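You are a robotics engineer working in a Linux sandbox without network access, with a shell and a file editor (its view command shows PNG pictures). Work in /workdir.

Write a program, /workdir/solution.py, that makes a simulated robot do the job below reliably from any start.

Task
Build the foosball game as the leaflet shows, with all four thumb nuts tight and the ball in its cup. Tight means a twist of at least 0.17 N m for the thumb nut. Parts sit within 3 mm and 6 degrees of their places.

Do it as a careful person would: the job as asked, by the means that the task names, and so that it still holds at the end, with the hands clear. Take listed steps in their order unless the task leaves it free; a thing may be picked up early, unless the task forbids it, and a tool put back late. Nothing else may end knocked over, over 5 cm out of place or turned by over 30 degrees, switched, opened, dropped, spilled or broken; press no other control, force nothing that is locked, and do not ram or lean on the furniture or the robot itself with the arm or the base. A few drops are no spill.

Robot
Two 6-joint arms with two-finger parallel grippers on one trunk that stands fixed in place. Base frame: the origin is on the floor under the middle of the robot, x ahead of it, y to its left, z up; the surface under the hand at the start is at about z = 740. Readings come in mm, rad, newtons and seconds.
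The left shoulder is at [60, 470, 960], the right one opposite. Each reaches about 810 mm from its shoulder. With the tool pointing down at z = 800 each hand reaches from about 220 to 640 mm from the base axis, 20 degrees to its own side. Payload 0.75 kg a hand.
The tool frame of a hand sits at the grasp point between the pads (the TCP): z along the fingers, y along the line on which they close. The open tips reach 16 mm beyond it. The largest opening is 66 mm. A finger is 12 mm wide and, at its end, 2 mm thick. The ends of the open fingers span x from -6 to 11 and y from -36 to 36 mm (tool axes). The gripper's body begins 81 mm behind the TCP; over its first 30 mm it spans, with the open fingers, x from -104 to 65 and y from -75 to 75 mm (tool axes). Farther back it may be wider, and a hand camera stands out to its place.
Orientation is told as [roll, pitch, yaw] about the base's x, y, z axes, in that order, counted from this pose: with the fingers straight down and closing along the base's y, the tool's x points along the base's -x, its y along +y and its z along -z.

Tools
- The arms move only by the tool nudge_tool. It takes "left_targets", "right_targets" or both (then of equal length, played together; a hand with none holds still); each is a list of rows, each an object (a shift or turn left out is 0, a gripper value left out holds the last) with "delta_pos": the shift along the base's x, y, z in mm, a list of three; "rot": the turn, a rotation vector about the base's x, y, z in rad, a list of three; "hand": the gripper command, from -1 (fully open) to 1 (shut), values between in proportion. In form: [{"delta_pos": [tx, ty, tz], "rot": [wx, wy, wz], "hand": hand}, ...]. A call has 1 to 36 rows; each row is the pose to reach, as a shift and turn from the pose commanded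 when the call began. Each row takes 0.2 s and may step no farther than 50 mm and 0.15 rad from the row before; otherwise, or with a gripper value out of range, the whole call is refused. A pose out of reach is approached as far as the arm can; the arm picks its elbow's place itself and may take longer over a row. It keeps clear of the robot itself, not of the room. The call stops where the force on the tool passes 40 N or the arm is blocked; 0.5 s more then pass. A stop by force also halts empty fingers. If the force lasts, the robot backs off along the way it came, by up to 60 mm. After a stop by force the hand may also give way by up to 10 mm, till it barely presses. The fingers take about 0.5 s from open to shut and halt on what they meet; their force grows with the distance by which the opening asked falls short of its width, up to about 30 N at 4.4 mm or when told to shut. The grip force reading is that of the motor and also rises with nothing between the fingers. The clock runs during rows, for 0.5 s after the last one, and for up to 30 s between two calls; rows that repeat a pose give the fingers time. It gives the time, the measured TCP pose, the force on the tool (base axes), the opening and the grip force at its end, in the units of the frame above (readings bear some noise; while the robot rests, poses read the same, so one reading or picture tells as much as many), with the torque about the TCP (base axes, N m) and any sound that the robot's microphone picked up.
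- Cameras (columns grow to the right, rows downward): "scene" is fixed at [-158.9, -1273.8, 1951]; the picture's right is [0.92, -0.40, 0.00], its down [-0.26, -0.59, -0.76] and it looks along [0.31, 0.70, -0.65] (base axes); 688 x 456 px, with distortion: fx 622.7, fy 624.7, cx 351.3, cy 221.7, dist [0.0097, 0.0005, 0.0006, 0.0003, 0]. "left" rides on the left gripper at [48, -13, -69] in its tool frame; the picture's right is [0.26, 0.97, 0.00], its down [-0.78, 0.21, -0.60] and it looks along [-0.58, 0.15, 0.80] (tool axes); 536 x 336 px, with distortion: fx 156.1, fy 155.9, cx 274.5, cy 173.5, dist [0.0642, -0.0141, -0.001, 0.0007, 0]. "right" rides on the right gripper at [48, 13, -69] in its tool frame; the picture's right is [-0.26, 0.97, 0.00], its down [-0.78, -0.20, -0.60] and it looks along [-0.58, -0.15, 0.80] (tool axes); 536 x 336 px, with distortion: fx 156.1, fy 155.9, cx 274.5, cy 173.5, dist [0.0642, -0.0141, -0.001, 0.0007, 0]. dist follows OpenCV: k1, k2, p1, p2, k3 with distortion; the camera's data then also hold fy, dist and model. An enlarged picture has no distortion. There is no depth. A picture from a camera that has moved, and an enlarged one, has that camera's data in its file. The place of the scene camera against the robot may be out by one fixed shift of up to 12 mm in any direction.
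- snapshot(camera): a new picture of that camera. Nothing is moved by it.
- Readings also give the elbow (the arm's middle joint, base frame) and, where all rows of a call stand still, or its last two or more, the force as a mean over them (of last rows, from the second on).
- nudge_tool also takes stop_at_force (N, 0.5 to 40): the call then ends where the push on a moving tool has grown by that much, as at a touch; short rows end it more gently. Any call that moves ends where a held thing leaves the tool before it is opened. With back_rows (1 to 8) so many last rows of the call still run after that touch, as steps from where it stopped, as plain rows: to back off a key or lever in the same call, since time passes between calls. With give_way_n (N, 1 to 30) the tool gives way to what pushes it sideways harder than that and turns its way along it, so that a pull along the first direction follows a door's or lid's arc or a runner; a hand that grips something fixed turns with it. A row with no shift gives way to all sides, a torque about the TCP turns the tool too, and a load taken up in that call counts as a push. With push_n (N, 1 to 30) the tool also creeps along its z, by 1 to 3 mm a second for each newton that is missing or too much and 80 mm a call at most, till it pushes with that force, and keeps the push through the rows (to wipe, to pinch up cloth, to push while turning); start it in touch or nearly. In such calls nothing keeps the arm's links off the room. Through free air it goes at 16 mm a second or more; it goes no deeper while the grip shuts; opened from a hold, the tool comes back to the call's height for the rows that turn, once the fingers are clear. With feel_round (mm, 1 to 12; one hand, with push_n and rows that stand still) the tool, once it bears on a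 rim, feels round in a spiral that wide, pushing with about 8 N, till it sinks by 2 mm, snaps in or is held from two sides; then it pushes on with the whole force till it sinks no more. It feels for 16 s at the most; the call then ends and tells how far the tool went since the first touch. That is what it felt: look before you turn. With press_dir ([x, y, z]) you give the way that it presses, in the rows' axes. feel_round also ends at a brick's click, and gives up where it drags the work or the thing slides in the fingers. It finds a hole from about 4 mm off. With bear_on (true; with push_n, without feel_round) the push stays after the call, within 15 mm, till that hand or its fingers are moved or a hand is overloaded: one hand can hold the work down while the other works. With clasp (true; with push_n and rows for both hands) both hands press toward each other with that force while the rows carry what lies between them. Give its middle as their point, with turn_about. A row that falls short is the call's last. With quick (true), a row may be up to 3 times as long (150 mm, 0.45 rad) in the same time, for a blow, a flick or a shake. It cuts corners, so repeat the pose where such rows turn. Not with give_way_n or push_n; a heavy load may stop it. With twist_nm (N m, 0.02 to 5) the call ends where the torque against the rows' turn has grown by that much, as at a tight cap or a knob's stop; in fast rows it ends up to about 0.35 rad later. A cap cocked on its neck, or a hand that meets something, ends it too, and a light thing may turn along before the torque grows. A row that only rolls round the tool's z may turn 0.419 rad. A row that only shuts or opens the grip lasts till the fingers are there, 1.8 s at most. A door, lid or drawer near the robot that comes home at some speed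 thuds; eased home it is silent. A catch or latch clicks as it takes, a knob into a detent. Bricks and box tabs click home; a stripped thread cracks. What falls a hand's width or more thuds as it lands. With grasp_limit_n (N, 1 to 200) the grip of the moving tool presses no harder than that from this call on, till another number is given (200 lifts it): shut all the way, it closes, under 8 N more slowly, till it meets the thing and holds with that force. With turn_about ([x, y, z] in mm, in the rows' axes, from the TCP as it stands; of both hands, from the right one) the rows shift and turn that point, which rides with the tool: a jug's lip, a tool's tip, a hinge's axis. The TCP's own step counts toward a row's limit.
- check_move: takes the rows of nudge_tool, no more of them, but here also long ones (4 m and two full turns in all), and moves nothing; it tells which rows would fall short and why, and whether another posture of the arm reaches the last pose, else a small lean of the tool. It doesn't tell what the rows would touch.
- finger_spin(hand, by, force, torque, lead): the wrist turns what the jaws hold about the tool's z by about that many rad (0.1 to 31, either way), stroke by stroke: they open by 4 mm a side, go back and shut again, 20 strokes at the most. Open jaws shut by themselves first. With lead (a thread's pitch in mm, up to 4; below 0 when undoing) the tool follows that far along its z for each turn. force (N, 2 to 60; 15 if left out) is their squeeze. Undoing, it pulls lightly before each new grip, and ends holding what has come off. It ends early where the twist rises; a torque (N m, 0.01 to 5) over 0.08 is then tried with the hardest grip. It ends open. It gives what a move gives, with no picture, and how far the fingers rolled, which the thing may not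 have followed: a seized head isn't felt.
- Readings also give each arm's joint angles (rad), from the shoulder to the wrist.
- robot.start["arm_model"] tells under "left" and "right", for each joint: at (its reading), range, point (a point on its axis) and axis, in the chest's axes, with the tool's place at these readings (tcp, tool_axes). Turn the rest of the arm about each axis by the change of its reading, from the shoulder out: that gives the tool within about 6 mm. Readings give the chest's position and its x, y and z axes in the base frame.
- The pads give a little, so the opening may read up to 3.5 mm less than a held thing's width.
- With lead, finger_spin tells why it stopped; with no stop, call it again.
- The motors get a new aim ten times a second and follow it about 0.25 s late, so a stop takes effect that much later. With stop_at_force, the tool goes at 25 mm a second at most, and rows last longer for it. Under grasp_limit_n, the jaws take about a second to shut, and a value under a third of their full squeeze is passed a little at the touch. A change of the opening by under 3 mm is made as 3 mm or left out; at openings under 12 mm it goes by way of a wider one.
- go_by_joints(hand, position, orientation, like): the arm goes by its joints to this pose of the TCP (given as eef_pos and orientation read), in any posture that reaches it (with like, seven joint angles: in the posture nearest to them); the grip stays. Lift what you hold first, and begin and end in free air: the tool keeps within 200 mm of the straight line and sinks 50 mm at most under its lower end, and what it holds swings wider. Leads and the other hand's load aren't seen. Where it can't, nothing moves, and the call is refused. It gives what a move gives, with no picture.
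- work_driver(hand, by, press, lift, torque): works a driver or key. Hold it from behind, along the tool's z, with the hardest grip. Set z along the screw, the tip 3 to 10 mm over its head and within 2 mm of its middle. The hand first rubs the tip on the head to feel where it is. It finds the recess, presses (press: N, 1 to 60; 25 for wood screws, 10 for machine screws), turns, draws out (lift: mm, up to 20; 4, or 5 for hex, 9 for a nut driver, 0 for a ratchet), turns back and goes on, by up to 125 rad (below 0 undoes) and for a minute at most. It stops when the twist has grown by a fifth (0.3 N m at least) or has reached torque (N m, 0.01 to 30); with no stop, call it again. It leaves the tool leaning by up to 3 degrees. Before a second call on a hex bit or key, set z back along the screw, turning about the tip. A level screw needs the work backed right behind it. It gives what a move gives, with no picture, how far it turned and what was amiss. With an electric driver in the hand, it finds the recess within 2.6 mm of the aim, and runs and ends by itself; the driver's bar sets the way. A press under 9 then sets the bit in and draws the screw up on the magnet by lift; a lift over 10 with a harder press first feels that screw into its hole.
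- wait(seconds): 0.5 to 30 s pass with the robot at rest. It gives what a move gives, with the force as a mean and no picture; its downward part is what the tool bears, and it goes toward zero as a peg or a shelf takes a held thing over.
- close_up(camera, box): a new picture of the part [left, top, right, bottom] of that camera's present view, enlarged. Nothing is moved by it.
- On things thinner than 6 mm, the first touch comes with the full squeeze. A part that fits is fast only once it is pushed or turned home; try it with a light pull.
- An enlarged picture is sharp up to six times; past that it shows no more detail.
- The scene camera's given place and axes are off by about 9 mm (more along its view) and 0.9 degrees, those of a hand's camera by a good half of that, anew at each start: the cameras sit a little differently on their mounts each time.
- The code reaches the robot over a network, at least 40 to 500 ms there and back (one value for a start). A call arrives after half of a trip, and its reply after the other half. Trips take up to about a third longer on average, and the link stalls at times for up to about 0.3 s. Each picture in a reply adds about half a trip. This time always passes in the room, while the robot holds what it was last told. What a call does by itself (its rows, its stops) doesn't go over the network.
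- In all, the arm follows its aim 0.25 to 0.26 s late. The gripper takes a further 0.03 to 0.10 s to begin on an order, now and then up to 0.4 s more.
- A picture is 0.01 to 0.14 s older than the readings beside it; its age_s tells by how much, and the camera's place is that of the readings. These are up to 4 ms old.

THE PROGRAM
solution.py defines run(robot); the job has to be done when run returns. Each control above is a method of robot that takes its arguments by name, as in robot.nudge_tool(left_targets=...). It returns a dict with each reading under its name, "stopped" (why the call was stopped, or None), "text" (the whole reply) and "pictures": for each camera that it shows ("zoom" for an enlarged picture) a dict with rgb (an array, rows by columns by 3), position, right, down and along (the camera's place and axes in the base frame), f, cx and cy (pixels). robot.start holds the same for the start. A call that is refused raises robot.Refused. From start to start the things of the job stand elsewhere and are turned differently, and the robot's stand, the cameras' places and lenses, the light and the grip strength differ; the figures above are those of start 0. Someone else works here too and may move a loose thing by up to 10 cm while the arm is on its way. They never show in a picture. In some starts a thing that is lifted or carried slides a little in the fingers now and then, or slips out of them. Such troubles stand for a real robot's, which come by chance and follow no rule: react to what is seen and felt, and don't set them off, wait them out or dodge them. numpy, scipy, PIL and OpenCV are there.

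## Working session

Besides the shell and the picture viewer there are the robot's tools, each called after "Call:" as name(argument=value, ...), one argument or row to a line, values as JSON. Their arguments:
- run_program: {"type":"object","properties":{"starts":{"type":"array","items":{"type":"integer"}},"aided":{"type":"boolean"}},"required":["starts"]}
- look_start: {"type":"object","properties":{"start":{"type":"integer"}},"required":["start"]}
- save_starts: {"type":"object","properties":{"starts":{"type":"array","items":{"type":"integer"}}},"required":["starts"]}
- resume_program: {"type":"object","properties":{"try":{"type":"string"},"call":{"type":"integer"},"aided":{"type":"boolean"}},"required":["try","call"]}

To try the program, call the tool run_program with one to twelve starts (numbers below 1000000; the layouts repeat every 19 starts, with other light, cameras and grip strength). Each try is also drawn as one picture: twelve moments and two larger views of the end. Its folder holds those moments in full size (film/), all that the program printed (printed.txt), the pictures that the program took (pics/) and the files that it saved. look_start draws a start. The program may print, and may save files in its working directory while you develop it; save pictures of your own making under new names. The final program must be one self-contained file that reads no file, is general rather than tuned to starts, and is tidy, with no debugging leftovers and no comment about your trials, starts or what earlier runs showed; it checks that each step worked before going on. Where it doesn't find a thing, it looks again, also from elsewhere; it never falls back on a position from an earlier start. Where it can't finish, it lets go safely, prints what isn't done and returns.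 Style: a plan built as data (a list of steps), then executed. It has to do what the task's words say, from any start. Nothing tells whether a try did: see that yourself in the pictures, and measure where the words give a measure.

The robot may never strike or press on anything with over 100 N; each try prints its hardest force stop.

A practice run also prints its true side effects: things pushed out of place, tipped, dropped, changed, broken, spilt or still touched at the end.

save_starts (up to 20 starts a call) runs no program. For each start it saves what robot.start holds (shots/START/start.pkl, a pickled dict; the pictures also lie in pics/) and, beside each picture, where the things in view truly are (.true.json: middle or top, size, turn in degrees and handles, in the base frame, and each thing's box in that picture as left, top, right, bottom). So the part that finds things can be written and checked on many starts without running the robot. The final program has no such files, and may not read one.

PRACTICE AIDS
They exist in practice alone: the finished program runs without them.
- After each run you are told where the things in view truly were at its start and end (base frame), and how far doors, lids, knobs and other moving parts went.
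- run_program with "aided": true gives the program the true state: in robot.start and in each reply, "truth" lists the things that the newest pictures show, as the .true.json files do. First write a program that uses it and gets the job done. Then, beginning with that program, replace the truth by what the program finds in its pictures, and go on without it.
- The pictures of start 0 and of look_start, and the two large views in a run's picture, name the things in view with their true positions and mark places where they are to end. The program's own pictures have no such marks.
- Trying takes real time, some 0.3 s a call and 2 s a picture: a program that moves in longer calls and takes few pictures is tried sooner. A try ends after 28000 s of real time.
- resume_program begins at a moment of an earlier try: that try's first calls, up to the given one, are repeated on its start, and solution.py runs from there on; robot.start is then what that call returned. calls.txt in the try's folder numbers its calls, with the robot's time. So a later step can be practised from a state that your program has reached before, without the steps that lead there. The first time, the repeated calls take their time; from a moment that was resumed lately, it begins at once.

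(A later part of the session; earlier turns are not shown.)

```bash
cd /workdir && cat src/o_builder.py
```

```text
# ---------------------------------------------------------------- working through the plan

ATTEMPTS = 7


class Builder(Hands):
    """Carries out the steps of the plan, and starts a step afresh where something goes wrong."""

    def __init__(self, robot):
        super().__init__(robot)
        self.done, self.failed_grasps, self.relay_costs = [], [], dict.fromkeys(PLAN, RELAY_COST)

    @property
    def waiting(self):
        return [step for step in PLAN if step not in self.done]

    def needs(self):
        """What each waiting step still asks of the cabinet's station."""
        return {step: [Need.to_seat(step, self.arms, self.table, self.relay_costs[step]) for _ in range(step not in self.table.seated)]
                + [Need.to_tighten(step, self.arms) for _ in range(step.screwed)] for step in self.waiting}

    def make_room(self, step):
        """Once the score bars are on, no pin is left to draw the cabinet by."""
        needs = self.needs()
        firm = needs.pop(step)
        if step.kind in BARS.values() and len(needs) == 1:
            firm += needs.popitem()[1]
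        self.station(firm, sum(needs.values(), []))

    def next_step(self):
        """The step of the present stage that is easiest as the cabinet stands."""
        here, needs = station_of(self.table.cabinet.pose), self.needs()
        return min((step for step in needs if step.stage == self.waiting[0].stage),
                   key=lambda step: sum(need.cost(*here)[0] for need in needs[step]))

    def plan(self, step, thing, relays=True):
        table = self.table
        return plan_leg(self.arms, thing, table.cabinet.pose @ step.release, table.relief(thing), self.failed_grasps, relays)

    def choose(self, step):
        """The leg for the handiest loose thing that suits a step, once the hand hovers before it."""
        things = [thing for thing in self.table.loose if thing.kind is step.kind]
        if len(things) > 1:
            things.sort(key=lambda thing: getattr(self.plan(step, thing, False), "cost", np.inf))
        for thing in things:
            self.inspect(thing)
            for again in (True, True, False):
                leg = self.plan(step, thing)
                if not leg or leg.cost > 3 * self.relay_costs[step] + 6:
                    break
                record("leg", None, arm=leg.arm.side, cost=leg.cost, last=leg.last, start=leg.start @ leg.grasp, end=leg.end @ leg.grasp)
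                if self.hover(leg) or not again:
                    return leg
        self.relay_costs[step] += 5
        raise Trouble(f"no hand can bring a {step.kind.name} to its seat")

    def fetch(self, step):
        """Brings a thing to the step's seat, by way of other places where no single grasp will do."""
        table = self.table
        if not any(thing.kind is step.kind for thing in table.loose):
            self.survey([s.kind for s in self.waiting if s not in table.seated])
        for thing in table.loose:
            if thing.kind is step.kind and norm((thing.pose - table.cabinet.pose @ step.seat)[:3, 3]) < 12:
                if self.is_seated(step, thing):
                    return
        self.make_room(step)
        for _ in range(4):
            leg = self.choose(step)
            self.failed_grasps.append(leg.start @ leg.grasp)
            self.take(leg)
            if leg.last:
                self.insert(step, leg.end)
                if not self.is_seated(step, leg.thing, leg.arm):
                    raise Trouble(f"the {step.kind.name} is not in its seat")
                return
            self.set_down(leg.end, leg.openings[1])
        raise Trouble(f"the {step.kind.name} does not get nearer to its seat")

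    def carry_out(self, step):
        if step not in self.table.seated:
            self.fetch(step)
        if step.screwed:
            self.make_room(step)
            self.tighten(step)
        self.done.append(step)
        self.failed_grasps.clear()

    def free_hands(self):
        """Puts down what a hand still holds, opens the hands and lifts them clear."""
        load = self.load
        if load and load.held:
            arm, kind = load.arm, load.thing.kind
            arm.glide(arm.within_reach(shifted(arm.tool, EZ * 28)), 6)
            relief, middle = self.table.relief(load.thing), load.thing.middle[:2]
            up = (arm.tool @ load.hold)[2, :3]
            rest = int(np.argmax(kind.rests @ up))
            poses, costs = leanings(kind, rest, False)
            choices = [(load.ends(spot @ poses, costs + narrow, relief)) for spot, narrow in
                       spots(kind, rest, relief, lambda places: np.linalg.norm(places - middle, axis=1), 150)]
            best = min(choices, key=lambda ends: ends.cost[0], default=None)
            if best and best.possible[0]:
                self.set_down(best.pose[0], best.opening[0])
        elif load:
            load.thing.pose = load.arm.tool @ load.hold
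        for arm in self.arms:
            if arm not in self.parked:
                self.let_go(arm, min(arm.opening + 12, OPEN))

    def attempt(self, title, action, *arguments):
        """Tells whether the action worked within a few attempts."""
        for count in range(ATTEMPTS):
            try:
                if count:
                    self.free_hands()
                    self.locate_cabinet()
                action(*arguments)
                return True
            except Trouble as trouble:
                print(f"{title}: {trouble}")
                record("trouble", None, text=str(trouble))
        return False

    def prepare(self):
        self.calibrate()
        self.survey([step.kind for step in PLAN])

    def withdraw(self):
        self.free_hands()
        for arm in self.arms:
            self.park(arm)

    def build(self):
        going = self.attempt("looking round", self.prepare)
        while going and self.waiting:
            record("checkpoint", None, builder=self)
            step = self.next_step()
            going = self.attempt(step.title, self.carry_out, step)
        self.attempt("clearing the hands", self.withdraw)


def run(robot):
    builder = Builder(robot)
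    builder.build()
    for step in builder.waiting:
        print(f"not done: {step.title}")
```

```bash
cd /workdir && cat src/a_geometry.py src/b_solids.py src/c_parts.py src/d_kinds.py
```

```text
"""Builds the table-top foosball game of the leaflet.

Every part is known as a small 3D model. The hand cameras fit these models to
the edges in their pictures, which tells where things lie and where the hands
truly are. The job is a list of steps (PLAN); each is planned from what is seen,
carried out and checked. Lengths are in mm, poses are 4 x 4 matrices.
"""
import functools
import itertools
import math

import cv2
import numpy as np
from scipy.ndimage import distance_transform_edt, maximum_filter1d
from scipy.spatial import ConvexHull
from scipy.spatial.transform import Rotation

# ---------------------------------------------------------------- poses

EX, EY, EZ = np.eye(3)
DOWN = np.diag([-1.0, 1.0, -1.0])
DEG = math.pi / 180


def unit(v):
    v = np.asarray(v, float)
    return v / np.maximum(np.linalg.norm(v, axis=-1, keepdims=True), 1e-12)


def norm(v):
    return float(np.linalg.norm(v))


def wrap(angle):
    return (angle + math.pi) % (2 * math.pi) - math.pi


def turn(vector):
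    """The rotation matrix of a rotation vector."""
    return cv2.Rodrigues(np.asarray(vector, float))[0]


def turn_vector(matrix):
    return Rotation.from_matrix(matrix[:3, :3]).as_rotvec()


def swing(a, b):
    """The shortest rotation that takes direction a to direction b."""
    axis = np.cross(a, b)
    if norm(axis) < 1e-9 and np.dot(a, b) < 0:
        return turn(math.pi * unit(np.cross(a, [0.3, 0.5, 0.8])))
    return turn(unit(axis) * math.atan2(norm(axis), np.dot(a, b)))


def pose(position=(0, 0, 0), rotation=None):
    result = np.eye(4)
    result[:3, 3] = position
    if rotation is not None:
        result[:3, :3] = rotation
    return result


def flat_pose(x, y, z, yaw=0.0):
    return pose((x, y, z), turn(EZ * yaw))


def inverse(p):
    return pose(-p[:3, :3].T @ p[:3, 3], p[:3, :3].T)


def apply(p, points):
    return np.asarray(points, float) @ p[:3, :3].T + p[:3, 3]


def shifted(p, shift):
    return pose(p[:3, 3] + shift, p[:3, :3])


def moved(p, twist):
    """The pose turned about its own origin by twist[:3] and shifted by twist[3:]."""
    return pose(p[:3, 3] + twist[3:], turn(twist[:3]) @ p[:3, :3])


def difference(a, b):
    """The twist that moves pose b to pose a."""
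    return np.r_[turn_vector(a[:3, :3] @ b[:3, :3].T), a[:3, 3] - b[:3, 3]]


def between(a, b, share):
    return moved(a, difference(b, a) * share)


def yaw_of(p):
    return math.atan2(p[1, 0] - p[0, 1], p[0, 0] + p[1, 1])


def levelled(p, height=None):
    """The pose with its z upright; its x keeps its heading."""
    return flat_pose(*p[:2, 3], p[2, 3] if height is None else height, math.atan2(p[1, 0], p[0, 0]))


def turns_from(poses, p):
    """By what angle each of some poses is turned against a pose."""
    return np.arccos(np.clip(((poses[..., :3, :3] * p[:3, :3]).sum((-1, -2)) - 1) / 2, -1, 1))


def grid(*axes):
    """All combinations of these coordinates, as rows."""
    return np.stack(np.meshgrid(*axes, indexing="ij"), -1).reshape(-1, len(axes)).astype(float)


def block(low, high):
    """The eight corners of a box."""
    return grid(*zip(low, high))


def spins(count):
    """Evenly spaced turns about z, as poses."""
    return np.array([flat_pose(0, 0, 0, 2 * math.pi * k / count) for k in range(count)])


def spread(turns, shifts, axes=None, about=(0, 0, 0)):
    """The covariance of a twist: standard turns (degrees) and shifts along given axes.

    The turns are about the point that lies at the offset `about` from the pose's origin.
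    """
    axes = np.eye(3) if axes is None else axes[:3, :3]
    w = (axes * np.broadcast_to(turns, 3) * DEG).T
    v = (axes * np.broadcast_to(shifts, 3)).T
    modes = np.block([[w, np.cross(about, w)], [np.zeros((3, 3)), v]])
    return modes.T @ modes

# ---------------------------------------------------------------- solids

COLOURS = {
    "table": (146, 94, 57), "wood": (150, 95, 52), "board": (156, 122, 72), "pitch": (48, 100, 44),
    "red": (165, 48, 42), "blue": (64, 97, 155), "white": (230, 220, 203), "black": (50, 47, 43),
    "rail": (54, 66, 48), "steel": (150, 143, 133), "brass": (150, 108, 30), "yellow": (202, 165, 43),
    "skin": (225, 170, 130), "hole": (16, 15, 14), "finger": (54, 52, 50), "net": (165, 155, 140)}
MATERIAL = {name: index for index, name in enumerate(COLOURS)}
FACES = 26
SAMPLE_STEP = 1.5
CORNER, SIDE, RING, LINE = range(4)


class Solid:
    """A convex piece: its planes, and samples of the edges that a picture may show of it.

    An edge sample is a row: point, tangent, two normals, radius of the rounding, kind, number.
    """

    def __init__(self, material, corners, normals, edges):
        self.material = MATERIAL[material]
        self.corners = np.asarray(corners, float)
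        normals = np.resize(normals, (FACES, 3))
        self.planes = np.c_[normals, (self.corners @ normals.T).max(0)]
        self.centre = (self.corners.min(0) + self.corners.max(0)) / 2
        self.radius = np.linalg.norm(self.corners - self.centre, axis=1).max()
        self.edges = np.vstack(edges)


def edge_rows(points, tangent, first, second, radius, kind):
    count = len(points)
    vectors = [np.broadcast_to(v, (count, 3)) for v in (tangent, first, second)]
    return np.column_stack([points, *vectors, np.full(count, radius), np.full(count, kind),
                            np.arange(count) - count // 2])


def straight_edge(a, b, first, second, radius, kind):
    a, b = np.asarray(a, float), np.asarray(b, float)
    length = norm(b - a)
    count = int((length - 2 * radius * (kind == CORNER)) / SAMPLE_STEP)
    along = (np.arange(max(count, 0)) - (count - 1) / 2) * SAMPLE_STEP
    return edge_rows((a + b) / 2 + along[:, None] * unit(b - a), unit(b - a), first, second, radius, kind)


def around(radius):
    angles = np.linspace(0, 2 * math.pi, max(12, 4 * int(math.pi * radius / SAMPLE_STEP / 2)), endpoint=False)
    return np.cos(angles)[:, None], np.sin(angles)[:, None]


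def hull(material, corners, rounding=0.0):
    corners = np.asarray(corners, float)
    shell = ConvexHull(corners)
    normals = shell.equations[:, :3]
    edges = []
    for face, neighbours in enumerate(shell.neighbors):
        for other in neighbours:
            if other > face and normals[face] @ normals[other] < 0.999:
                a, b = corners[np.intersect1d(shell.simplices[face], shell.simplices[other])]
                edges.append(straight_edge(a, b, normals[face], normals[other], rounding, CORNER))
    return Solid(material, corners, np.unique(normals.round(6), axis=0), edges)


def box(material, xs, ys, zs, rounding=0.0):
    return hull(material, list(itertools.product(xs, ys, zs)), rounding)


def cylinder(material, a, b, radius, rounding=0.0, rims=True):
    a, b = np.asarray(a, float), np.asarray(b, float)
    axis = unit(b - a)
    u, v = swing(EZ, axis).T[:2]
    angles = np.linspace(0, 2 * math.pi, FACES - 2, endpoint=False)[:, None]
    ring = np.cos(angles) * u + np.sin(angles) * v
    edges = [straight_edge(a + rounding * axis, b - rounding * axis, side * axis, axis, radius, SIDE)
             for side in (-1, 1)]
    cos, sin = around(radius)
    out = cos * u + sin * v
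    for end, normal in ((a, -axis), (b, axis)) if rims else ():
        edges.append(edge_rows(end + radius * out, np.cross(axis, out), out, normal, rounding, CORNER))
    return Solid(material, np.vstack([a + radius * ring, b + radius * ring]), np.vstack([ring, axis, -axis]), edges)


def sphere(material, centre, radius):
    out = unit([p for p in itertools.product((-1, 0, 1), repeat=3) if any(p)])
    cos, sin = around(radius)
    rim = edge_rows(np.tile(centre, (len(cos), 1)), EZ, cos * EX + sin * EY, EZ, radius, RING)
    return Solid(material, np.asarray(centre) + radius * out, out, [rim])


def painted_line(points, width):
    return np.vstack([straight_edge(a, b, EZ, EZ, width, LINE) for a, b in zip(points, points[1:])])


def painted_circle(centre, radius, width):
    cos, sin = around(radius)
    return edge_rows(centre + radius * (cos * EX + sin * EY), cos * EY - sin * EX, EZ, EZ, width, LINE)


class Shape:
    """A rigid thing made of solids."""

    def __init__(self, solids, lines=()):
        self.planes = np.array([s.planes for s in solids])
        self.centres = np.array([s.centre for s in solids])
        self.radii = np.array([s.radius for s in solids])
        self.materials = np.array([s.material for s in solids])
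        self.corners = np.vstack([s.corners for s in solids])
        self.edges = np.vstack([s.edges for s in solids] + list(lines))
        self.low, self.high = self.corners.min(0), self.corners.max(0)
        self.middle, self.reach = (self.low + self.high) / 2, np.linalg.norm(self.corners, axis=1).max()

    def cast(self, origin, rays):
        """For unit rays from an origin: the distance, material and normal of the first hit."""
        offsets = self.centres - origin
        along = rays @ offsets.T
        ray, solid = np.nonzero((offsets ** 2).sum(1) - along ** 2 < self.radii ** 2)
        room = (self.planes[..., 3] - self.planes[..., :3] @ origin)[solid]
        slope = np.einsum("nfk,nk->nf", self.planes[solid, :, :3], rays[ray])
        meet = room / np.where(np.abs(slope) < 1e-9, 1e-9, slope)
        entries = np.where(slope <= -1e-9, meet, -np.inf)
        face, enter = entries.argmax(1), entries.max(1)
        hit = np.nonzero((enter < np.where(slope > -1e-9, meet, np.inf).min(1)) & (enter > 0))[0]
        hit = hit[np.argsort(-enter[hit])]
        distance, material, normal = np.full(len(rays), np.inf), np.zeros(len(rays), int), np.zeros((len(rays), 3))
        distance[ray[hit]] = enter[hit]
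        material[ray[hit]] = self.materials[solid[hit]]
        normal[ray[hit]] = self.planes[solid[hit], face[hit], :3]
        return distance, material, normal

    def clearance(self, points, limit):
        """How far each point lies outside the shape, up to a limit."""
        result = np.full(len(points), float(limit))
        near = np.nonzero(((points > self.low - limit) & (points < self.high + limit)).all(1))[0]
        squares = ((points[near, None] - self.centres) ** 2).sum(2)
        point, solid = np.nonzero(squares < (self.radii + limit) ** 2)
        planes = self.planes[solid]
        outside = np.einsum("nfk,nk->nf", planes[..., :3], points[near[point]]) - planes[..., 3]
        np.minimum.at(result, near[point], outside.max(1))
        return result


def cast(bodies, origin, rays):
    """First hits of rays among (shape, pose) pairs; what misses them all counts as table."""
    distance, material = np.full(len(rays), np.inf), np.full(len(rays), MATERIAL["table"])
    normal, owner = np.tile(EZ, (len(rays), 1)), np.full(len(rays), -1)
    for index, (shape, place) in enumerate(bodies):
        offset = place[:3, 3] - origin
        near = np.nonzero(offset @ offset - (rays @ offset) ** 2 < shape.reach ** 2)[0]
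        if len(near):
            d, m, n = shape.cast(-offset @ place[:3, :3], rays[near] @ place[:3, :3])
            closer = d < distance[near]
            near = near[closer]
            distance[near], material[near], owner[near] = d[closer], m[closer], index
            normal[near] = n[closer] @ place[:3, :3].T
    return distance, material, normal, owner


def from_above(shape, place, points):
    """The height and material of a shape over points (x, y); -inf where it is not."""
    eye = np.r_[points.mean(0), 2e5]
    rays = unit(np.c_[points, np.full(len(points), place[2, 3])] - eye)
    distance, material, _ = shape.cast(apply(inverse(place), eye), rays @ place[:3, :3])
    return eye[2] + distance * rays[:, 2], material


# ---------------------------------------------------------------- the parts

TABLE = 740.0
BOARD = 8.0
WALL_TOP, PITCH_LEVEL, POCKET_FLOOR, ROD_LEVEL, CUP_FLOOR = 82.0, 28.0, 25.0, 73.7, 56.4
STUD, STUD_TOP, PIN_TOP = (70.0, 79.0), 103.0, 91.0
RAIL_HEIGHT, RAIL_TOP, BALL_RADIUS = 12.0, 94.0, 9.0
SIDES = (-1, 1)


def cabinet_shape():
    """x runs to the blue end, the cup hangs on the -y side, the origin is on the table."""
    top, pitch = WALL_TOP, PITCH_LEVEL
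    solids = [box("pitch", (-135.3, 135.3), (-73, 73), (24, pitch)), box("wood", (-135, 135), (-73, 73), (16, 24)),
              box("wood", (-13.3, 13.3), (-111.7, -108.2), (53, 63.5), 0.6),
              box("wood", (-13.3, 13.3), (-88.5, -84), (53, 63.5), 0.6),
              box("wood", (-13.3, 13.3), (-111.7, -84), (53, CUP_FLOOR), 0.6)]
    lines = [painted_line([(0, -73, pitch), (0, 73, pitch)], 1.2), painted_circle(EZ * pitch, 24, 1.2)]
    cuts = [-147] + [x + s * 4.35 for x in (-105, -35, 35, 105) for s in SIDES] + [147]
    for s in SIDES:
        wall = (s * 72.9, s * 85)
        solids += [box("wood", (-147, 147), wall, (15.6, 70.6), 1.0),
                   box("red" if s < 0 else "blue", (s * 102.45, s * 135.3), (-29.4, 29.4), (27, pitch + 0.05)),
                   box("wood", (s * 135, s * 174.4), (-33.3, 33.3), (18, POCKET_FLOOR), 1.0),
                   box("wood", (s * 168.5, s * 174.4), (-33.3, 33.3), (23, 33.6), 1.0),
                   box("wood", (s * 9.8, s * 13.3), (-111.7, -84), (53, 63.5), 0.6)]
        for a, b in zip(cuts[::2], cuts[1::2]):
            profile = ((a, 68), (b, 68), (a, top - 2.2), (b, top - 2.2), (a + 2.2, top), (b - 2.2, top))
            solids.append(hull("wood", [(x, y, z) for y in wall for x, z in profile], 0.5))
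        lines.append(painted_line([(s * x, y, pitch) for x, y in
                                   ((135, 46.65), (83.7, 46.65), (83.7, -46.65), (135, -46.65))], 1.2))
        for t in SIDES:
            stud = np.array([s * STUD[0], t * STUD[1], 0])
            solids += [box("wood", (s * 134.8, s * 147), (t * 27.7, t * 76), (15.6, top), 1.0),
                       box("wood", (s * 145, s * 174.4), (t * 27.5, t * 33.3), (23, 33.6), 1.0),
                       box("wood", (s * 122, s * 147), (t * 60, t * 85), (0, 16), 1.0),
                       cylinder("steel", stud + EZ * (top - 1), stud + EZ * STUD_TOP, 3.05, 1.0),
                       cylinder("brass", (s * 141, t * 43, top - 1), (s * 141, t * 43, PIN_TOP), 2.55, 2.0)]
    return Shape(solids, lines)


def goal_shape():
    """Open toward -x."""
    solids = [box("white", (-16, 16), (-27, 27), heights, 0.6) for heights in ((0, 3), (47, 50))]
    solids.append(box("net", (14, 15.5), (-24, 24), (3, 47)))
    for s in SIDES:
        solids.append(box("net", (-13, 13), (s * 25, s * 26.5), (3, 47)))
        solids += [box("white", (t * 13, t * 16), (s * 24, s * 27), (1, 49), 0.6) for t in SIDES]
    return Shape(solids)


def nut_shape():
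    return Shape([cylinder("black", EZ * 4.8, EZ * 16, 12.2, 0.2), cylinder("brass", EZ * 0, EZ * 4.8, 7.7, 0.2),
                  cylinder("hole", EZ * -0.05, EZ * 16.05, 3.25)])


def bar_shape(colour):
    """Along x."""
    solids = [box(colour, (-54, 54), (-8, 8), (0, 10.8), 0.8), cylinder("steel", (-33, 0, 19.5), (33, 0, 19.5), 1.2)]
    for s in SIDES:
        solids += [box(colour, (s * 30.8, s * 34.8), (-2.6, 2.6), (10, 25), 0.6),
                   cylinder("hole", (s * 43, 0, -0.05), (s * 43, 0, 10.85), 3.0)]
    solids += [cylinder("white", (x - 3.9, 0, 19.5), (x + 3.9, 0, 19.5), 5, 3.8) for x in range(-18, 19, 9)]
    return Shape(solids)


def rail_shape():
    return Shape([box("rail", (-147, 147), (-9, 9), (0, RAIL_HEIGHT), 0.8)]
                 + [cylinder("hole", (s * STUD[0], 0, -0.05), (s * STUD[0], 0, RAIL_HEIGHT + 0.05), 3.4) for s in SIDES])


def rod_shape(colour, men):
    """Along x with the handle at -x; the origin is on the axis, between the bumpers."""
    solids = [cylinder("steel", EX * -107, EX * 111, 3.25, 0.3), cylinder(colour, EX * -159, EX * -107, 8.3, 1.5)]
    solids += [cylinder("black", EX * (s * 54.2), EX * (s * 60.6), 6.55, 1.0) for s in SIDES]
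    for x in men:
        solids += [box(colour, (x - 8.75, x + 8.75), (-5.8, 5.8), (-13.5, 8.1), 2.0),
                   box("white", (x - 7, x + 7), (-5.05, 5.05), (-24.3, -12.5), 1.5),
                   box(colour, (x - 4.45, x + 4.45), (-3.6, 3.6), (-37.5, -23.5), 1.0),
                   box("black", (x - 4.9, x + 4.9), (-4.25, 4.25), (-41.8, -37.1), 1.0), sphere("skin", (x, 0, 14.3), 6)]
    return Shape(solids)


def tray_shape():
    solids = [box("board", (-160, 160), (-109, 109), (0, BOARD), 0.5), box("board", (124, 146), (-51, -29), (7, 13), 0.5)]
    solids += [box("board", (s * 89, s * 101), (33, 98), (7, 16), 0.5) for s in SIDES]
    solids += [cylinder("board", (x, y, 7), (x, y, 20), 2.2) for x in (-128, -83) for y in (-12, -68)]
    return Shape(solids)


def rack_shape():
    return Shape([box("board", (-160, 160), (-108, 108), (0, BOARD), 0.5)]
                 + [box("board", (s * 71, s * 81), (-100, 100), (7, 61), 0.5) for s in SIDES])


def leaflet_shape():
    """It faces -x and leans back on a flat foot; the origin is under its lower edge."""
    return Shape([hull("white", [(x + d, y, z) for x, z in ((0, 1), (140, 266)) for y in (-210, 210) for d in (0, 4)]),
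                  box("net", (4, 190), (-210, 210), (0, 2))])


def finger_shape(margin=0.0):
    """The finger on the +y side, with its tip's inner face at y = 0."""
    m = margin
    return Shape([hull("finger", [(x, y, 16 + m) for x in (-2.2 - m, 7.6 + m) for y in (-m, 1.7 + m)]
                       + [(x, y, -44) for x in (-21.4 - m, 20.5 + m) for y in (4.7 - m, 25 + m)])])


CABINET = cabinet_shape()
FINGER, FINGER_SHADOW = finger_shape(), finger_shape(1.5)


class Kind:
    """What is known of one sort of thing.

    key: the colour that gives it away. rests: the directions in it that may point up.
    twins: in how many turns about z it is the same. grips: point, closing line, width, cost.
    gates: on its way down to its place, at which height which points must be how well aimed.
    marks: points of which the camera should see one while the thing is held.
    rolls: by how much it may be turned about x when it is put in its place.
    play: how far off along x, y and z it may seem when it is in its place.
    square: it is large and stands level on the table, about square to the robot.
    """

    def __init__(self, name, shape, key, count=1, rests=(EZ,), twins=1, grips=(), gates=(), marks=(),
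                 rolls=(0,), play=2.3, square=False):
        self.name, self.shape, self.key, self.count, self.square = name, shape, MATERIAL[key], count, square
        self.rests, self.twins, self.play = unit(rests), spins(twins), play
        self.grips, self.gates, self.marks = grips, gates, marks
        self.bulk = grid(*(np.linspace(a, b, int((b - a) / 20) + 2) for a, b in zip(shape.low, shape.high)))
        self.rolls = np.array([pose(rotation=turn(EX * roll * DEG)) for roll in rolls])

    def resting(self, up):
        """Its pose on a level at height 0 with this direction up."""
        rotation = swing(up, EZ)
        return pose(-EZ * (self.shape.corners @ rotation[2]).min(), rotation)


class Thing:
    """One thing on the table, at the pose where it was last seen."""

    def __init__(self, kind, place):
        self.kind, self.pose = kind, place

    @property
    def body(self):
        return self.kind.shape, self.pose

    @property
    def middle(self):
        return apply(self.pose, self.kind.shape.middle)

    def corners(self, margin=0.0):
        return apply(self.pose, block(self.kind.shape.low - margin, self.kind.shape.high + margin))


def rod_kind(colour, role):
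    men = (0,) if role == "keeper" else (-34, 34)
    places = (-40, -30, -20, 22) if role == "keeper" else (-14, -5, 5, 14)
    grips = [(EX * x, turn(EX * roll * DEG) @ EY, 7, 0.015 * abs(x + 20)) for x in places for roll in range(0, 180, 15)]
    return Kind(f"{colour} {role} rod", rod_shape(colour, men), colour, rests=(EZ, EY, -EY), grips=grips,
                gates=[(11.3, [(s * 79, 0, 0, 1, 3.0) for s in SIDES] + [(0, 0, 1, 0, 1.5)])],
                rolls=range(-30, 31, 15), play=(2.3, 4, 4))


def bar_kind(colour):
    grips = [((x, 0, 7), EY, 16, 0.02 * abs(x)) for x in range(-24, 25, 12)] + [((0, 0, 12), EZ, 24.5, 1.0)]
    return Kind(f"{colour} score bar", bar_shape(colour), colour, rests=(EZ, (0, 1, 0.2)), twins=2, grips=grips,
                gates=[(9.0, [(s * 43, 0, 1, 1, 1.5) for s in SIDES])])


GOAL = Kind("goal", goal_shape(), "white", 2, (EZ, EY, EX),
            grips=[((x, 0, 44), EY, 54, 0.02 * abs(x)) for x in (-8, 0, 5, 9)]
            + [((0, y, 46), EX, 32, 0.5 + 0.02 * abs(y)) for y in (-12, 0, 12)],
            gates=[(57.0, [(-11, 0, 0, 1, 0.8), (-16, 0, 0, 1, 0.8)]),
                   (8.6, [(16, s * 27, 1, 0, 0.9) for s in SIDES] + [(16, 0, 0, 1, 0.7)])])
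RODS = {(colour, role): rod_kind(colour, role) for colour in ("red", "blue") for role in ("keeper", "forward")}
RAIL = Kind("rail", rail_shape(), "rail", 2, twins=2,
            grips=[((x, 0, 7), EY, 18, 0.0005 * x * x) for x in range(-52, 53, 13)],
            marks=[(s * STUD[0], 0, RAIL_HEIGHT) for s in SIDES],
            gates=[(21.0, [(s * STUD[0], 0, 1, 1, 1.2) for s in SIDES])])
NUT = Kind("thumb nut", nut_shape(), "black", 4, (EZ, (0.74, 0, 0.67), EX, -EZ), 24,
           grips=[(EZ * 10.4, EY, 24, 0.0)], gates=[(3.0, [(0, 0, 1, 1, 0.85)])])
BARS = {colour: bar_kind(colour) for colour in ("red", "blue")}
BALL = Kind("ball", Shape([sphere("yellow", (0, 0, 0), BALL_RADIUS)]), "yellow", twins=24, grips=[((0, 0, 0), EY, 18, 0.0)])
FRAME = Kind("cabinet", CABINET, "pitch")
LEAFLET = Kind("leaflet", leaflet_shape(), "white", square=True)
TRAY = Kind("tray", tray_shape(), "board", square=True)
RACK = Kind("rack", rack_shape(), "board", square=True)
PARTS = [RAIL, *BARS.values(), *RODS.values(), GOAL, NUT, BALL]
PIN = Kind("pin", Shape([cylinder("steel", EZ * -9, EZ * 0, 2.8), cylinder("wood", EZ * -20, EZ * -9, 30)]), "steel", twins=24,
           grips=[(EZ * z, EY, 5.5, 0.0) for z in (0.3, -1.5)])
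PINS = np.array([(s * x, t * y, z) for x, y, z in ((*STUD, STUD_TOP), (141, 43, PIN_TOP)) for s in SIDES for t in SIDES])


# ---------------------------------------------------------------- the plan

class Step:
    """Puts a thing in its seat, given in the cabinet's frame. Steps of one stage may go in any order.

    The thing is let go `above` its seat; a screwed thing is then turned down and tightened.
    """

    def __init__(self, stage, title, kind, seat, above=0.0, screwed=False):
        self.stage, self.title, self.kind, self.above, self.screwed = stage, title, kind, above, screwed
        self.seat = flat_pose(*seat[:3], seat[3] * DEG)
        self.release = shifted(self.seat, EZ * above)


PLAN = [
    Step(1, "goal at the red end", GOAL, (-151.8, 0, POCKET_FLOOR, 180)),
    Step(1, "goal at the blue end", GOAL, (151.8, 0, POCKET_FLOOR, 0)),
    Step(2, "red keeper rod", RODS["red", "keeper"], (-105, 0, ROD_LEVEL, 90)),
    Step(2, "red forward rod", RODS["red", "forward"], (35, 0, ROD_LEVEL, 90)),
    Step(3, "blue keeper rod", RODS["blue", "keeper"], (105, 0, ROD_LEVEL, -90)),
    Step(3, "blue forward rod", RODS["blue", "forward"], (-35, 0, ROD_LEVEL, -90)),
    Step(4, "rail on the cup's side", RAIL, (0, -STUD[1], WALL_TOP, 0)),
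    Step(4, "rail on the plain side", RAIL, (0, STUD[1], WALL_TOP, 0)),
    Step(5, "nut at the red end, cup's side", NUT, (-STUD[0], -STUD[1], RAIL_TOP, 0), above=6.0, screwed=True),
    Step(5, "nut at the blue end, cup's side", NUT, (STUD[0], -STUD[1], RAIL_TOP, 0), above=6.0, screwed=True),
    Step(5, "nut at the red end, plain side", NUT, (-STUD[0], STUD[1], RAIL_TOP, 0), above=6.0, screwed=True),
    Step(5, "nut at the blue end, plain side", NUT, (STUD[0], STUD[1], RAIL_TOP, 0), above=6.0, screwed=True),
    Step(6, "red score bar", BARS["red"], (-141, 0, WALL_TOP, 90)),
    Step(6, "blue score bar", BARS["blue"], (141, 0, WALL_TOP, 90)),
    Step(7, "ball in its cup", BALL, (0, -98.3, CUP_FLOOR + BALL_RADIUS, 0), above=5.0),
]
```

```bash
cd /workdir && cat src/m_scout.py
```

```text
# ---------------------------------------------------------------- getting about and looking

PARKING = np.array([250.0, 520.0, 1020.0])
OVERVIEWS = ((500, 0), (500, 200), (500, -200), (620, 0), (380, 0))
TILES = (((-20, 0), (-20, 180), (-20, 330), (-20, 480)),
         ((-170, 130), (130, 130), (130, 360), (-170, 360), (-20, 630)))
ALL_LEVELS = (0, 14, 28, 55, 85)


def patch_at(point, half_x, half_y):
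    return np.asarray(point, float) + block((-half_x, -half_y, 0), (half_x, half_y, 0))


def near_edge(views, table):
    """The table's edge toward the robot: the innermost long straight edge before all that stands on it."""
    feet = np.vstack([thing.corners() for thing in [table.cabinet] + table.fixtures])
    ys = table.cabinet.pose[1, 3] + np.arange(-440, 441, 20)
    lines = grid(np.arange(STAND_FRONT - 30, 480, 3), np.arange(-0.14, 0.141, 0.014))
    lines = lines[(feet[:, 0] - lines[:, :1] - lines[:, 1:] * feet[:, 1]).min(1) > 14]
    if not len(lines):
        return feet[:, 0].min(), 0.0
    points = np.stack(np.broadcast_arrays(lines[:, :1] + lines[:, 1:] * ys, ys, TABLE), -1)
    steps, counts = 0.0, 6.0
    for view in views:
        before, after = (view.project(points + EX * side)[0] for side in (-6, 6))
        seen = view.shows(before) & view.shows(after)
        steps = steps + (np.tanh((view.sample(after) - view.sample(before)) / 0.3) * seen[..., None]).sum(1)
        counts = counts + seen.sum(1)
    scores = np.linalg.norm(steps, axis=1) / counts
    middles = lines @ (1, ys.mean())
    inner = middles[scores >= max(0.6 * scores.max(), min(0.25, scores.max()))].max()
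    best = np.argmax(scores * (np.abs(middles - inner) < 14))
    record("edge", None, line=lines[best], score=scores[best], top=scores.max())
    return tuple(lines[best]) if scores[best] > 0.2 else (feet[:, 0].min(), 0.0)


def mesh_of(view, place, side):
    """How much fine pattern a view shows on the wide face of a goal at x = 16 * side."""
    face = grid([15.0 * side], np.arange(-18, 18, 0.4), np.arange(12, 34, 0.4))
    shown = view.sample(view.project(apply(place, face))[0].reshape(90, -1, 2))[..., 2]
    return float(np.median(np.abs(cv2.GaussianBlur(shown, (0, 0), 1.0) - cv2.GaussianBlur(shown, (0, 0), 4.0))))


class Scout:
    """Moves the arms through free air, and keeps the list of what is on the table true by looking."""

    def __init__(self, robot):
        self.arms = [Arm(robot, side) for side in ("left", "right")]
        self.table, self.parked = Table(flat_pose(*OVERVIEWS[0], TABLE)), set()

    def park(self, arm):
        if arm not in self.parked:
            arm.follow(route(arm, pose(PARKING * (1, arm.sign, 1), DOWN), self.table.relief()))
            self.parked.add(arm)

    def go(self, arm, goal, load=None, opening=None):
        """Brings a hand to a pose over all that stands about, once the other hand is out of the way."""
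        self.park(self.arms[1 - self.arms.index(arm)])
        self.parked.discard(arm)
        bulk = () if load is None else [apply(load.hold, load.thing.kind.bulk)]
        arm.follow(route(arm, goal, self.table.relief(load and load.thing), *bulk), opening)

    def face(self, points, distance, arms=None, directions=None, without=()):
        """Turns a camera on these points, from above unless directions are given; tells whose it is, or None."""
        target, relief = points.mean(0), self.table.relief()
        for arm in arms or sorted(self.arms, key=lambda a: norm(a.link.shoulder - target) + 80 * (a in self.parked)):
            outward = unit((target - arm.link.shoulder) * (1, 1, 0))
            slants = [outward * math.sin(angle * DEG) - EZ * math.cos(angle * DEG) for angle in range(0, 60, 11)]
            tool = viewpoint(arm, points, distance, slants if directions is None else directions, relief,
                             self.table.bodies(*without) if without else ())
            if tool is not None:
                self.go(arm, tool, opening=OPEN)
                return arm
        return None

    # The cabinet.

    def spot_cabinet(self):
        """Finds the cabinet without knowing where it is."""
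        for x, y in [self.table.cabinet.pose[:2, 3], *OVERVIEWS]:
            area = patch_at((x, y, TABLE + 30), 220, 220)
            arm = self.face(area, 400)
            if arm:
                view = arm.look(area)
                quality, place = find(FRAME, [Colours(view)], [], (area.mean(0), 400), (0,))
                record("spot", view, [(CABINET, place)] * (place is not None), quality=quality)
                if quality > 0.42:
                    return self.table.move_cabinet(levelled(place, TABLE))
        raise Trouble("the cabinet is not to be seen")

    def sight_cabinet(self, arm, views, shift=3.0):
        """The cabinet's pose as this hand sees it; it may have moved by about `shift`."""
        table = self.table
        doubt = arm.doubt(table.cabinet.pose[:3, 3]) + spread((0, 0, shift / 2.5), (shift, shift, 0))
        found = fit(views, CABINET, table.cabinet.pose, doubt, table.bodies(table.cabinet))
        record("cabinet", views, [(CABINET, found.pose)], share=found.share, count=found.count)
        if found.share < 0.42 or found.count < 30:
            raise Trouble("the cabinet is not where it was")
        table.move_cabinet(levelled(found.pose, TABLE))
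        return found.pose

    def locate_cabinet(self):
        """Looks at the cabinet from above, and for it if it has been moved."""
        for shift in (8.0, 15.0):
            arm = self.face(self.table.cabinet.corners(), 290)
            try:
                if arm:
                    return self.sight_cabinet(arm, [arm.look(self.table.cabinet.corners(15))], shift)
            except Trouble:
                pass
            self.spot_cabinet()
        raise Trouble("the cabinet is not to be seen")

    def calibrate(self):
        for _ in range(3):
            self.spot_cabinet()
            calibration = Calibration(self.arms, self.table.cabinet.pose)
            for arm in sorted(self.arms, key=lambda a: a in self.parked):
                self.go(arm, calibration.stance(arm, *STANCES[0]))
                if not calibration.measure(arm):
                    break
            else:
                return self.table.move_cabinet(calibration.cabinet)
        raise Trouble("the cameras could not be calibrated")

    # The loose things.

    def survey(self, kinds):
        """Finds a loose thing of each of these kinds, and all that stands about."""
        table, views, wide, missing = self.table, [], [], list(kinds)
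        centre, found = table.cabinet.pose[:3, 3] + EZ * 5, []
        for tiles in TILES:
            for arm in sorted(self.arms, key=lambda a: a in self.parked):
                for x, y in tiles:
                    area = patch_at(centre + (x, arm.sign * y, 0), 260, 140)
                    if self.face(area, 430, [arm]):
                        views.append(arm.look(area))
                        record("tile", views[-1])
                        if y < 200:
                            wide.append(arm.look())
            if not table.fixtures:
                quality, place = find(LEAFLET, [Colours(view) for view in wide], [table.cabinet.body], (centre + EX * 300, 330))
                record("found", None, kind=LEAFLET.name, quality=quality, pose=place)
                table.fixtures = [Thing(LEAFLET, place)] if quality > 0.35 else []
            colours = [Colours(view, table.masks()) for view in views]
            for c, thing in itertools.product(colours, table.assembly + found):
                c.claim(*thing.body)
            for thing in find_all(missing, colours, table.bodies(*table.loose) + [t.body for t in found], (centre, 700)):
                found.append(thing)
                missing.remove(thing.kind)
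            table.loose = list(found)
            if not missing:
                break
        if not any(thing.kind in (RACK, TRAY) for thing in table.fixtures):
            self.find_boards(colours)
            table.edge = near_edge(wide, table)

    def find_boards(self, colours):
        """Finds the rack under the rods and the tray under the other parts."""
        table = self.table
        for kind in (RACK, TRAY):
            on_it = [t.middle for t in table.loose if (t.kind in RODS.values()) == (kind is RACK)]
            quality, place = find(kind, colours, table.bodies(), (np.median(on_it or [table.cabinet.middle], axis=0), 160))
            record("found", None, kind=kind.name, quality=quality, pose=place)
            table.fixtures += [Thing(kind, place)] if quality > 0.25 else []

    def refit(self, views, thing, doubt):
        """Fits a thing anew where the views show it well enough; tells how well."""
        found = fit(views, thing.kind.shape, thing.pose, doubt, self.table.bodies(thing))
        record(thing.kind.name, views, [(thing.kind.shape, found.pose)], share=found.share, count=found.count)
        if found.share > 0.5 and found.count > 12:
            thing.pose = found.pose
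        return found.share * (found.count > 12)

    def recognise(self, view, thing, radius, sure):
        """Fits a loose thing anew and, unless that is `sure`, looks for it within a radius; tells whether it shows."""
        table, kind, known = self.table, thing.kind, self.table.bodies(thing)
        colours = Colours(view, table.masks())
        for other in table.assembly + table.loose:
            if other is not thing and other.kind.key == kind.key:
                colours.claim(*other.body)
        quality, place = judge(kind, [colours], thing.pose, loose_doubt(kind, thing.pose, 6, 5, view.eye), known)
        quality *= in_sight([colours], kind, place) > 0.7
        record("kept", view, [(kind.shape, place)], kind=kind, quality=quality)
        if quality < sure:
            quality, place = max((quality + 0.03, place), find(kind, [colours], known, (thing.middle, radius), ALL_LEVELS),
                                 key=lambda offer: offer[0])
            record("refound", view, [(kind.shape, place)], kind=kind, quality=quality)
        if quality > 0.57:
            thing.pose = place
            thing.pose = shifted(place, (view.eye - thing.middle) * table.sunken(thing) / (view.eye[2] - thing.middle[2]))
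        return quality > 0.57

    def inspect(self, thing):
        """Takes a near look at a loose thing and its neighbours, and looks for it if it has been moved."""
        table, kind = self.table, thing.kind
        for margin in (35, 150):
            area = thing.corners(margin) * (1, 1, 0) + EZ * thing.middle[2]
            arm = self.face(area, np.clip(110 + 0.7 * kind.shape.reach + 1.3 * margin, 170, 360), without=[thing])
            if not arm:
                continue
            view = arm.look(area)
            if self.recognise(view, thing, kind.shape.reach + margin, 0.8):
                for other in table.loose:
                    if other is not thing and view.shows(view.project(other.corners())[0], 0).all():
                        self.recognise(view, other, other.kind.shape.reach + 10, 0.68)
                return self.orient_goal(thing) if kind is GOAL else None
        table.loose.remove(thing)
        raise Trouble(f"the {kind.name} is not where it was")

    def orient_goal(self, goal):
        """From above a goal looks the same both ways round: its wide faces tell which one has the net."""
        meshes = {}
        for side in SIDES:
            face = apply(goal.pose, grid([16.0 * side], (-22, 22), (14, 46)))
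            directions = [turn(EZ * aside * DEG) @ goal.pose[:3, :3] @ (-side * math.sin(angle * DEG), 0, -math.cos(angle * DEG))
                          for angle in (42, 32, 55) for aside in (0, -25, 25)]
            arm = self.face(face, 170, directions=directions, without=[goal])
            if arm:
                view = arm.look(goal.corners(12))
                self.refit([view], goal, loose_doubt(GOAL, goal.pose, 2, 2.5, view.eye))
                meshes[side] = mesh_of(view, goal.pose, side)
                record("mesh", view, [goal.body], side=side, mesh=meshes[side])
        if meshes.get(-1, 0.01) > meshes.get(1, 0.01):
            goal.pose = goal.pose @ spins(2)[1]
```

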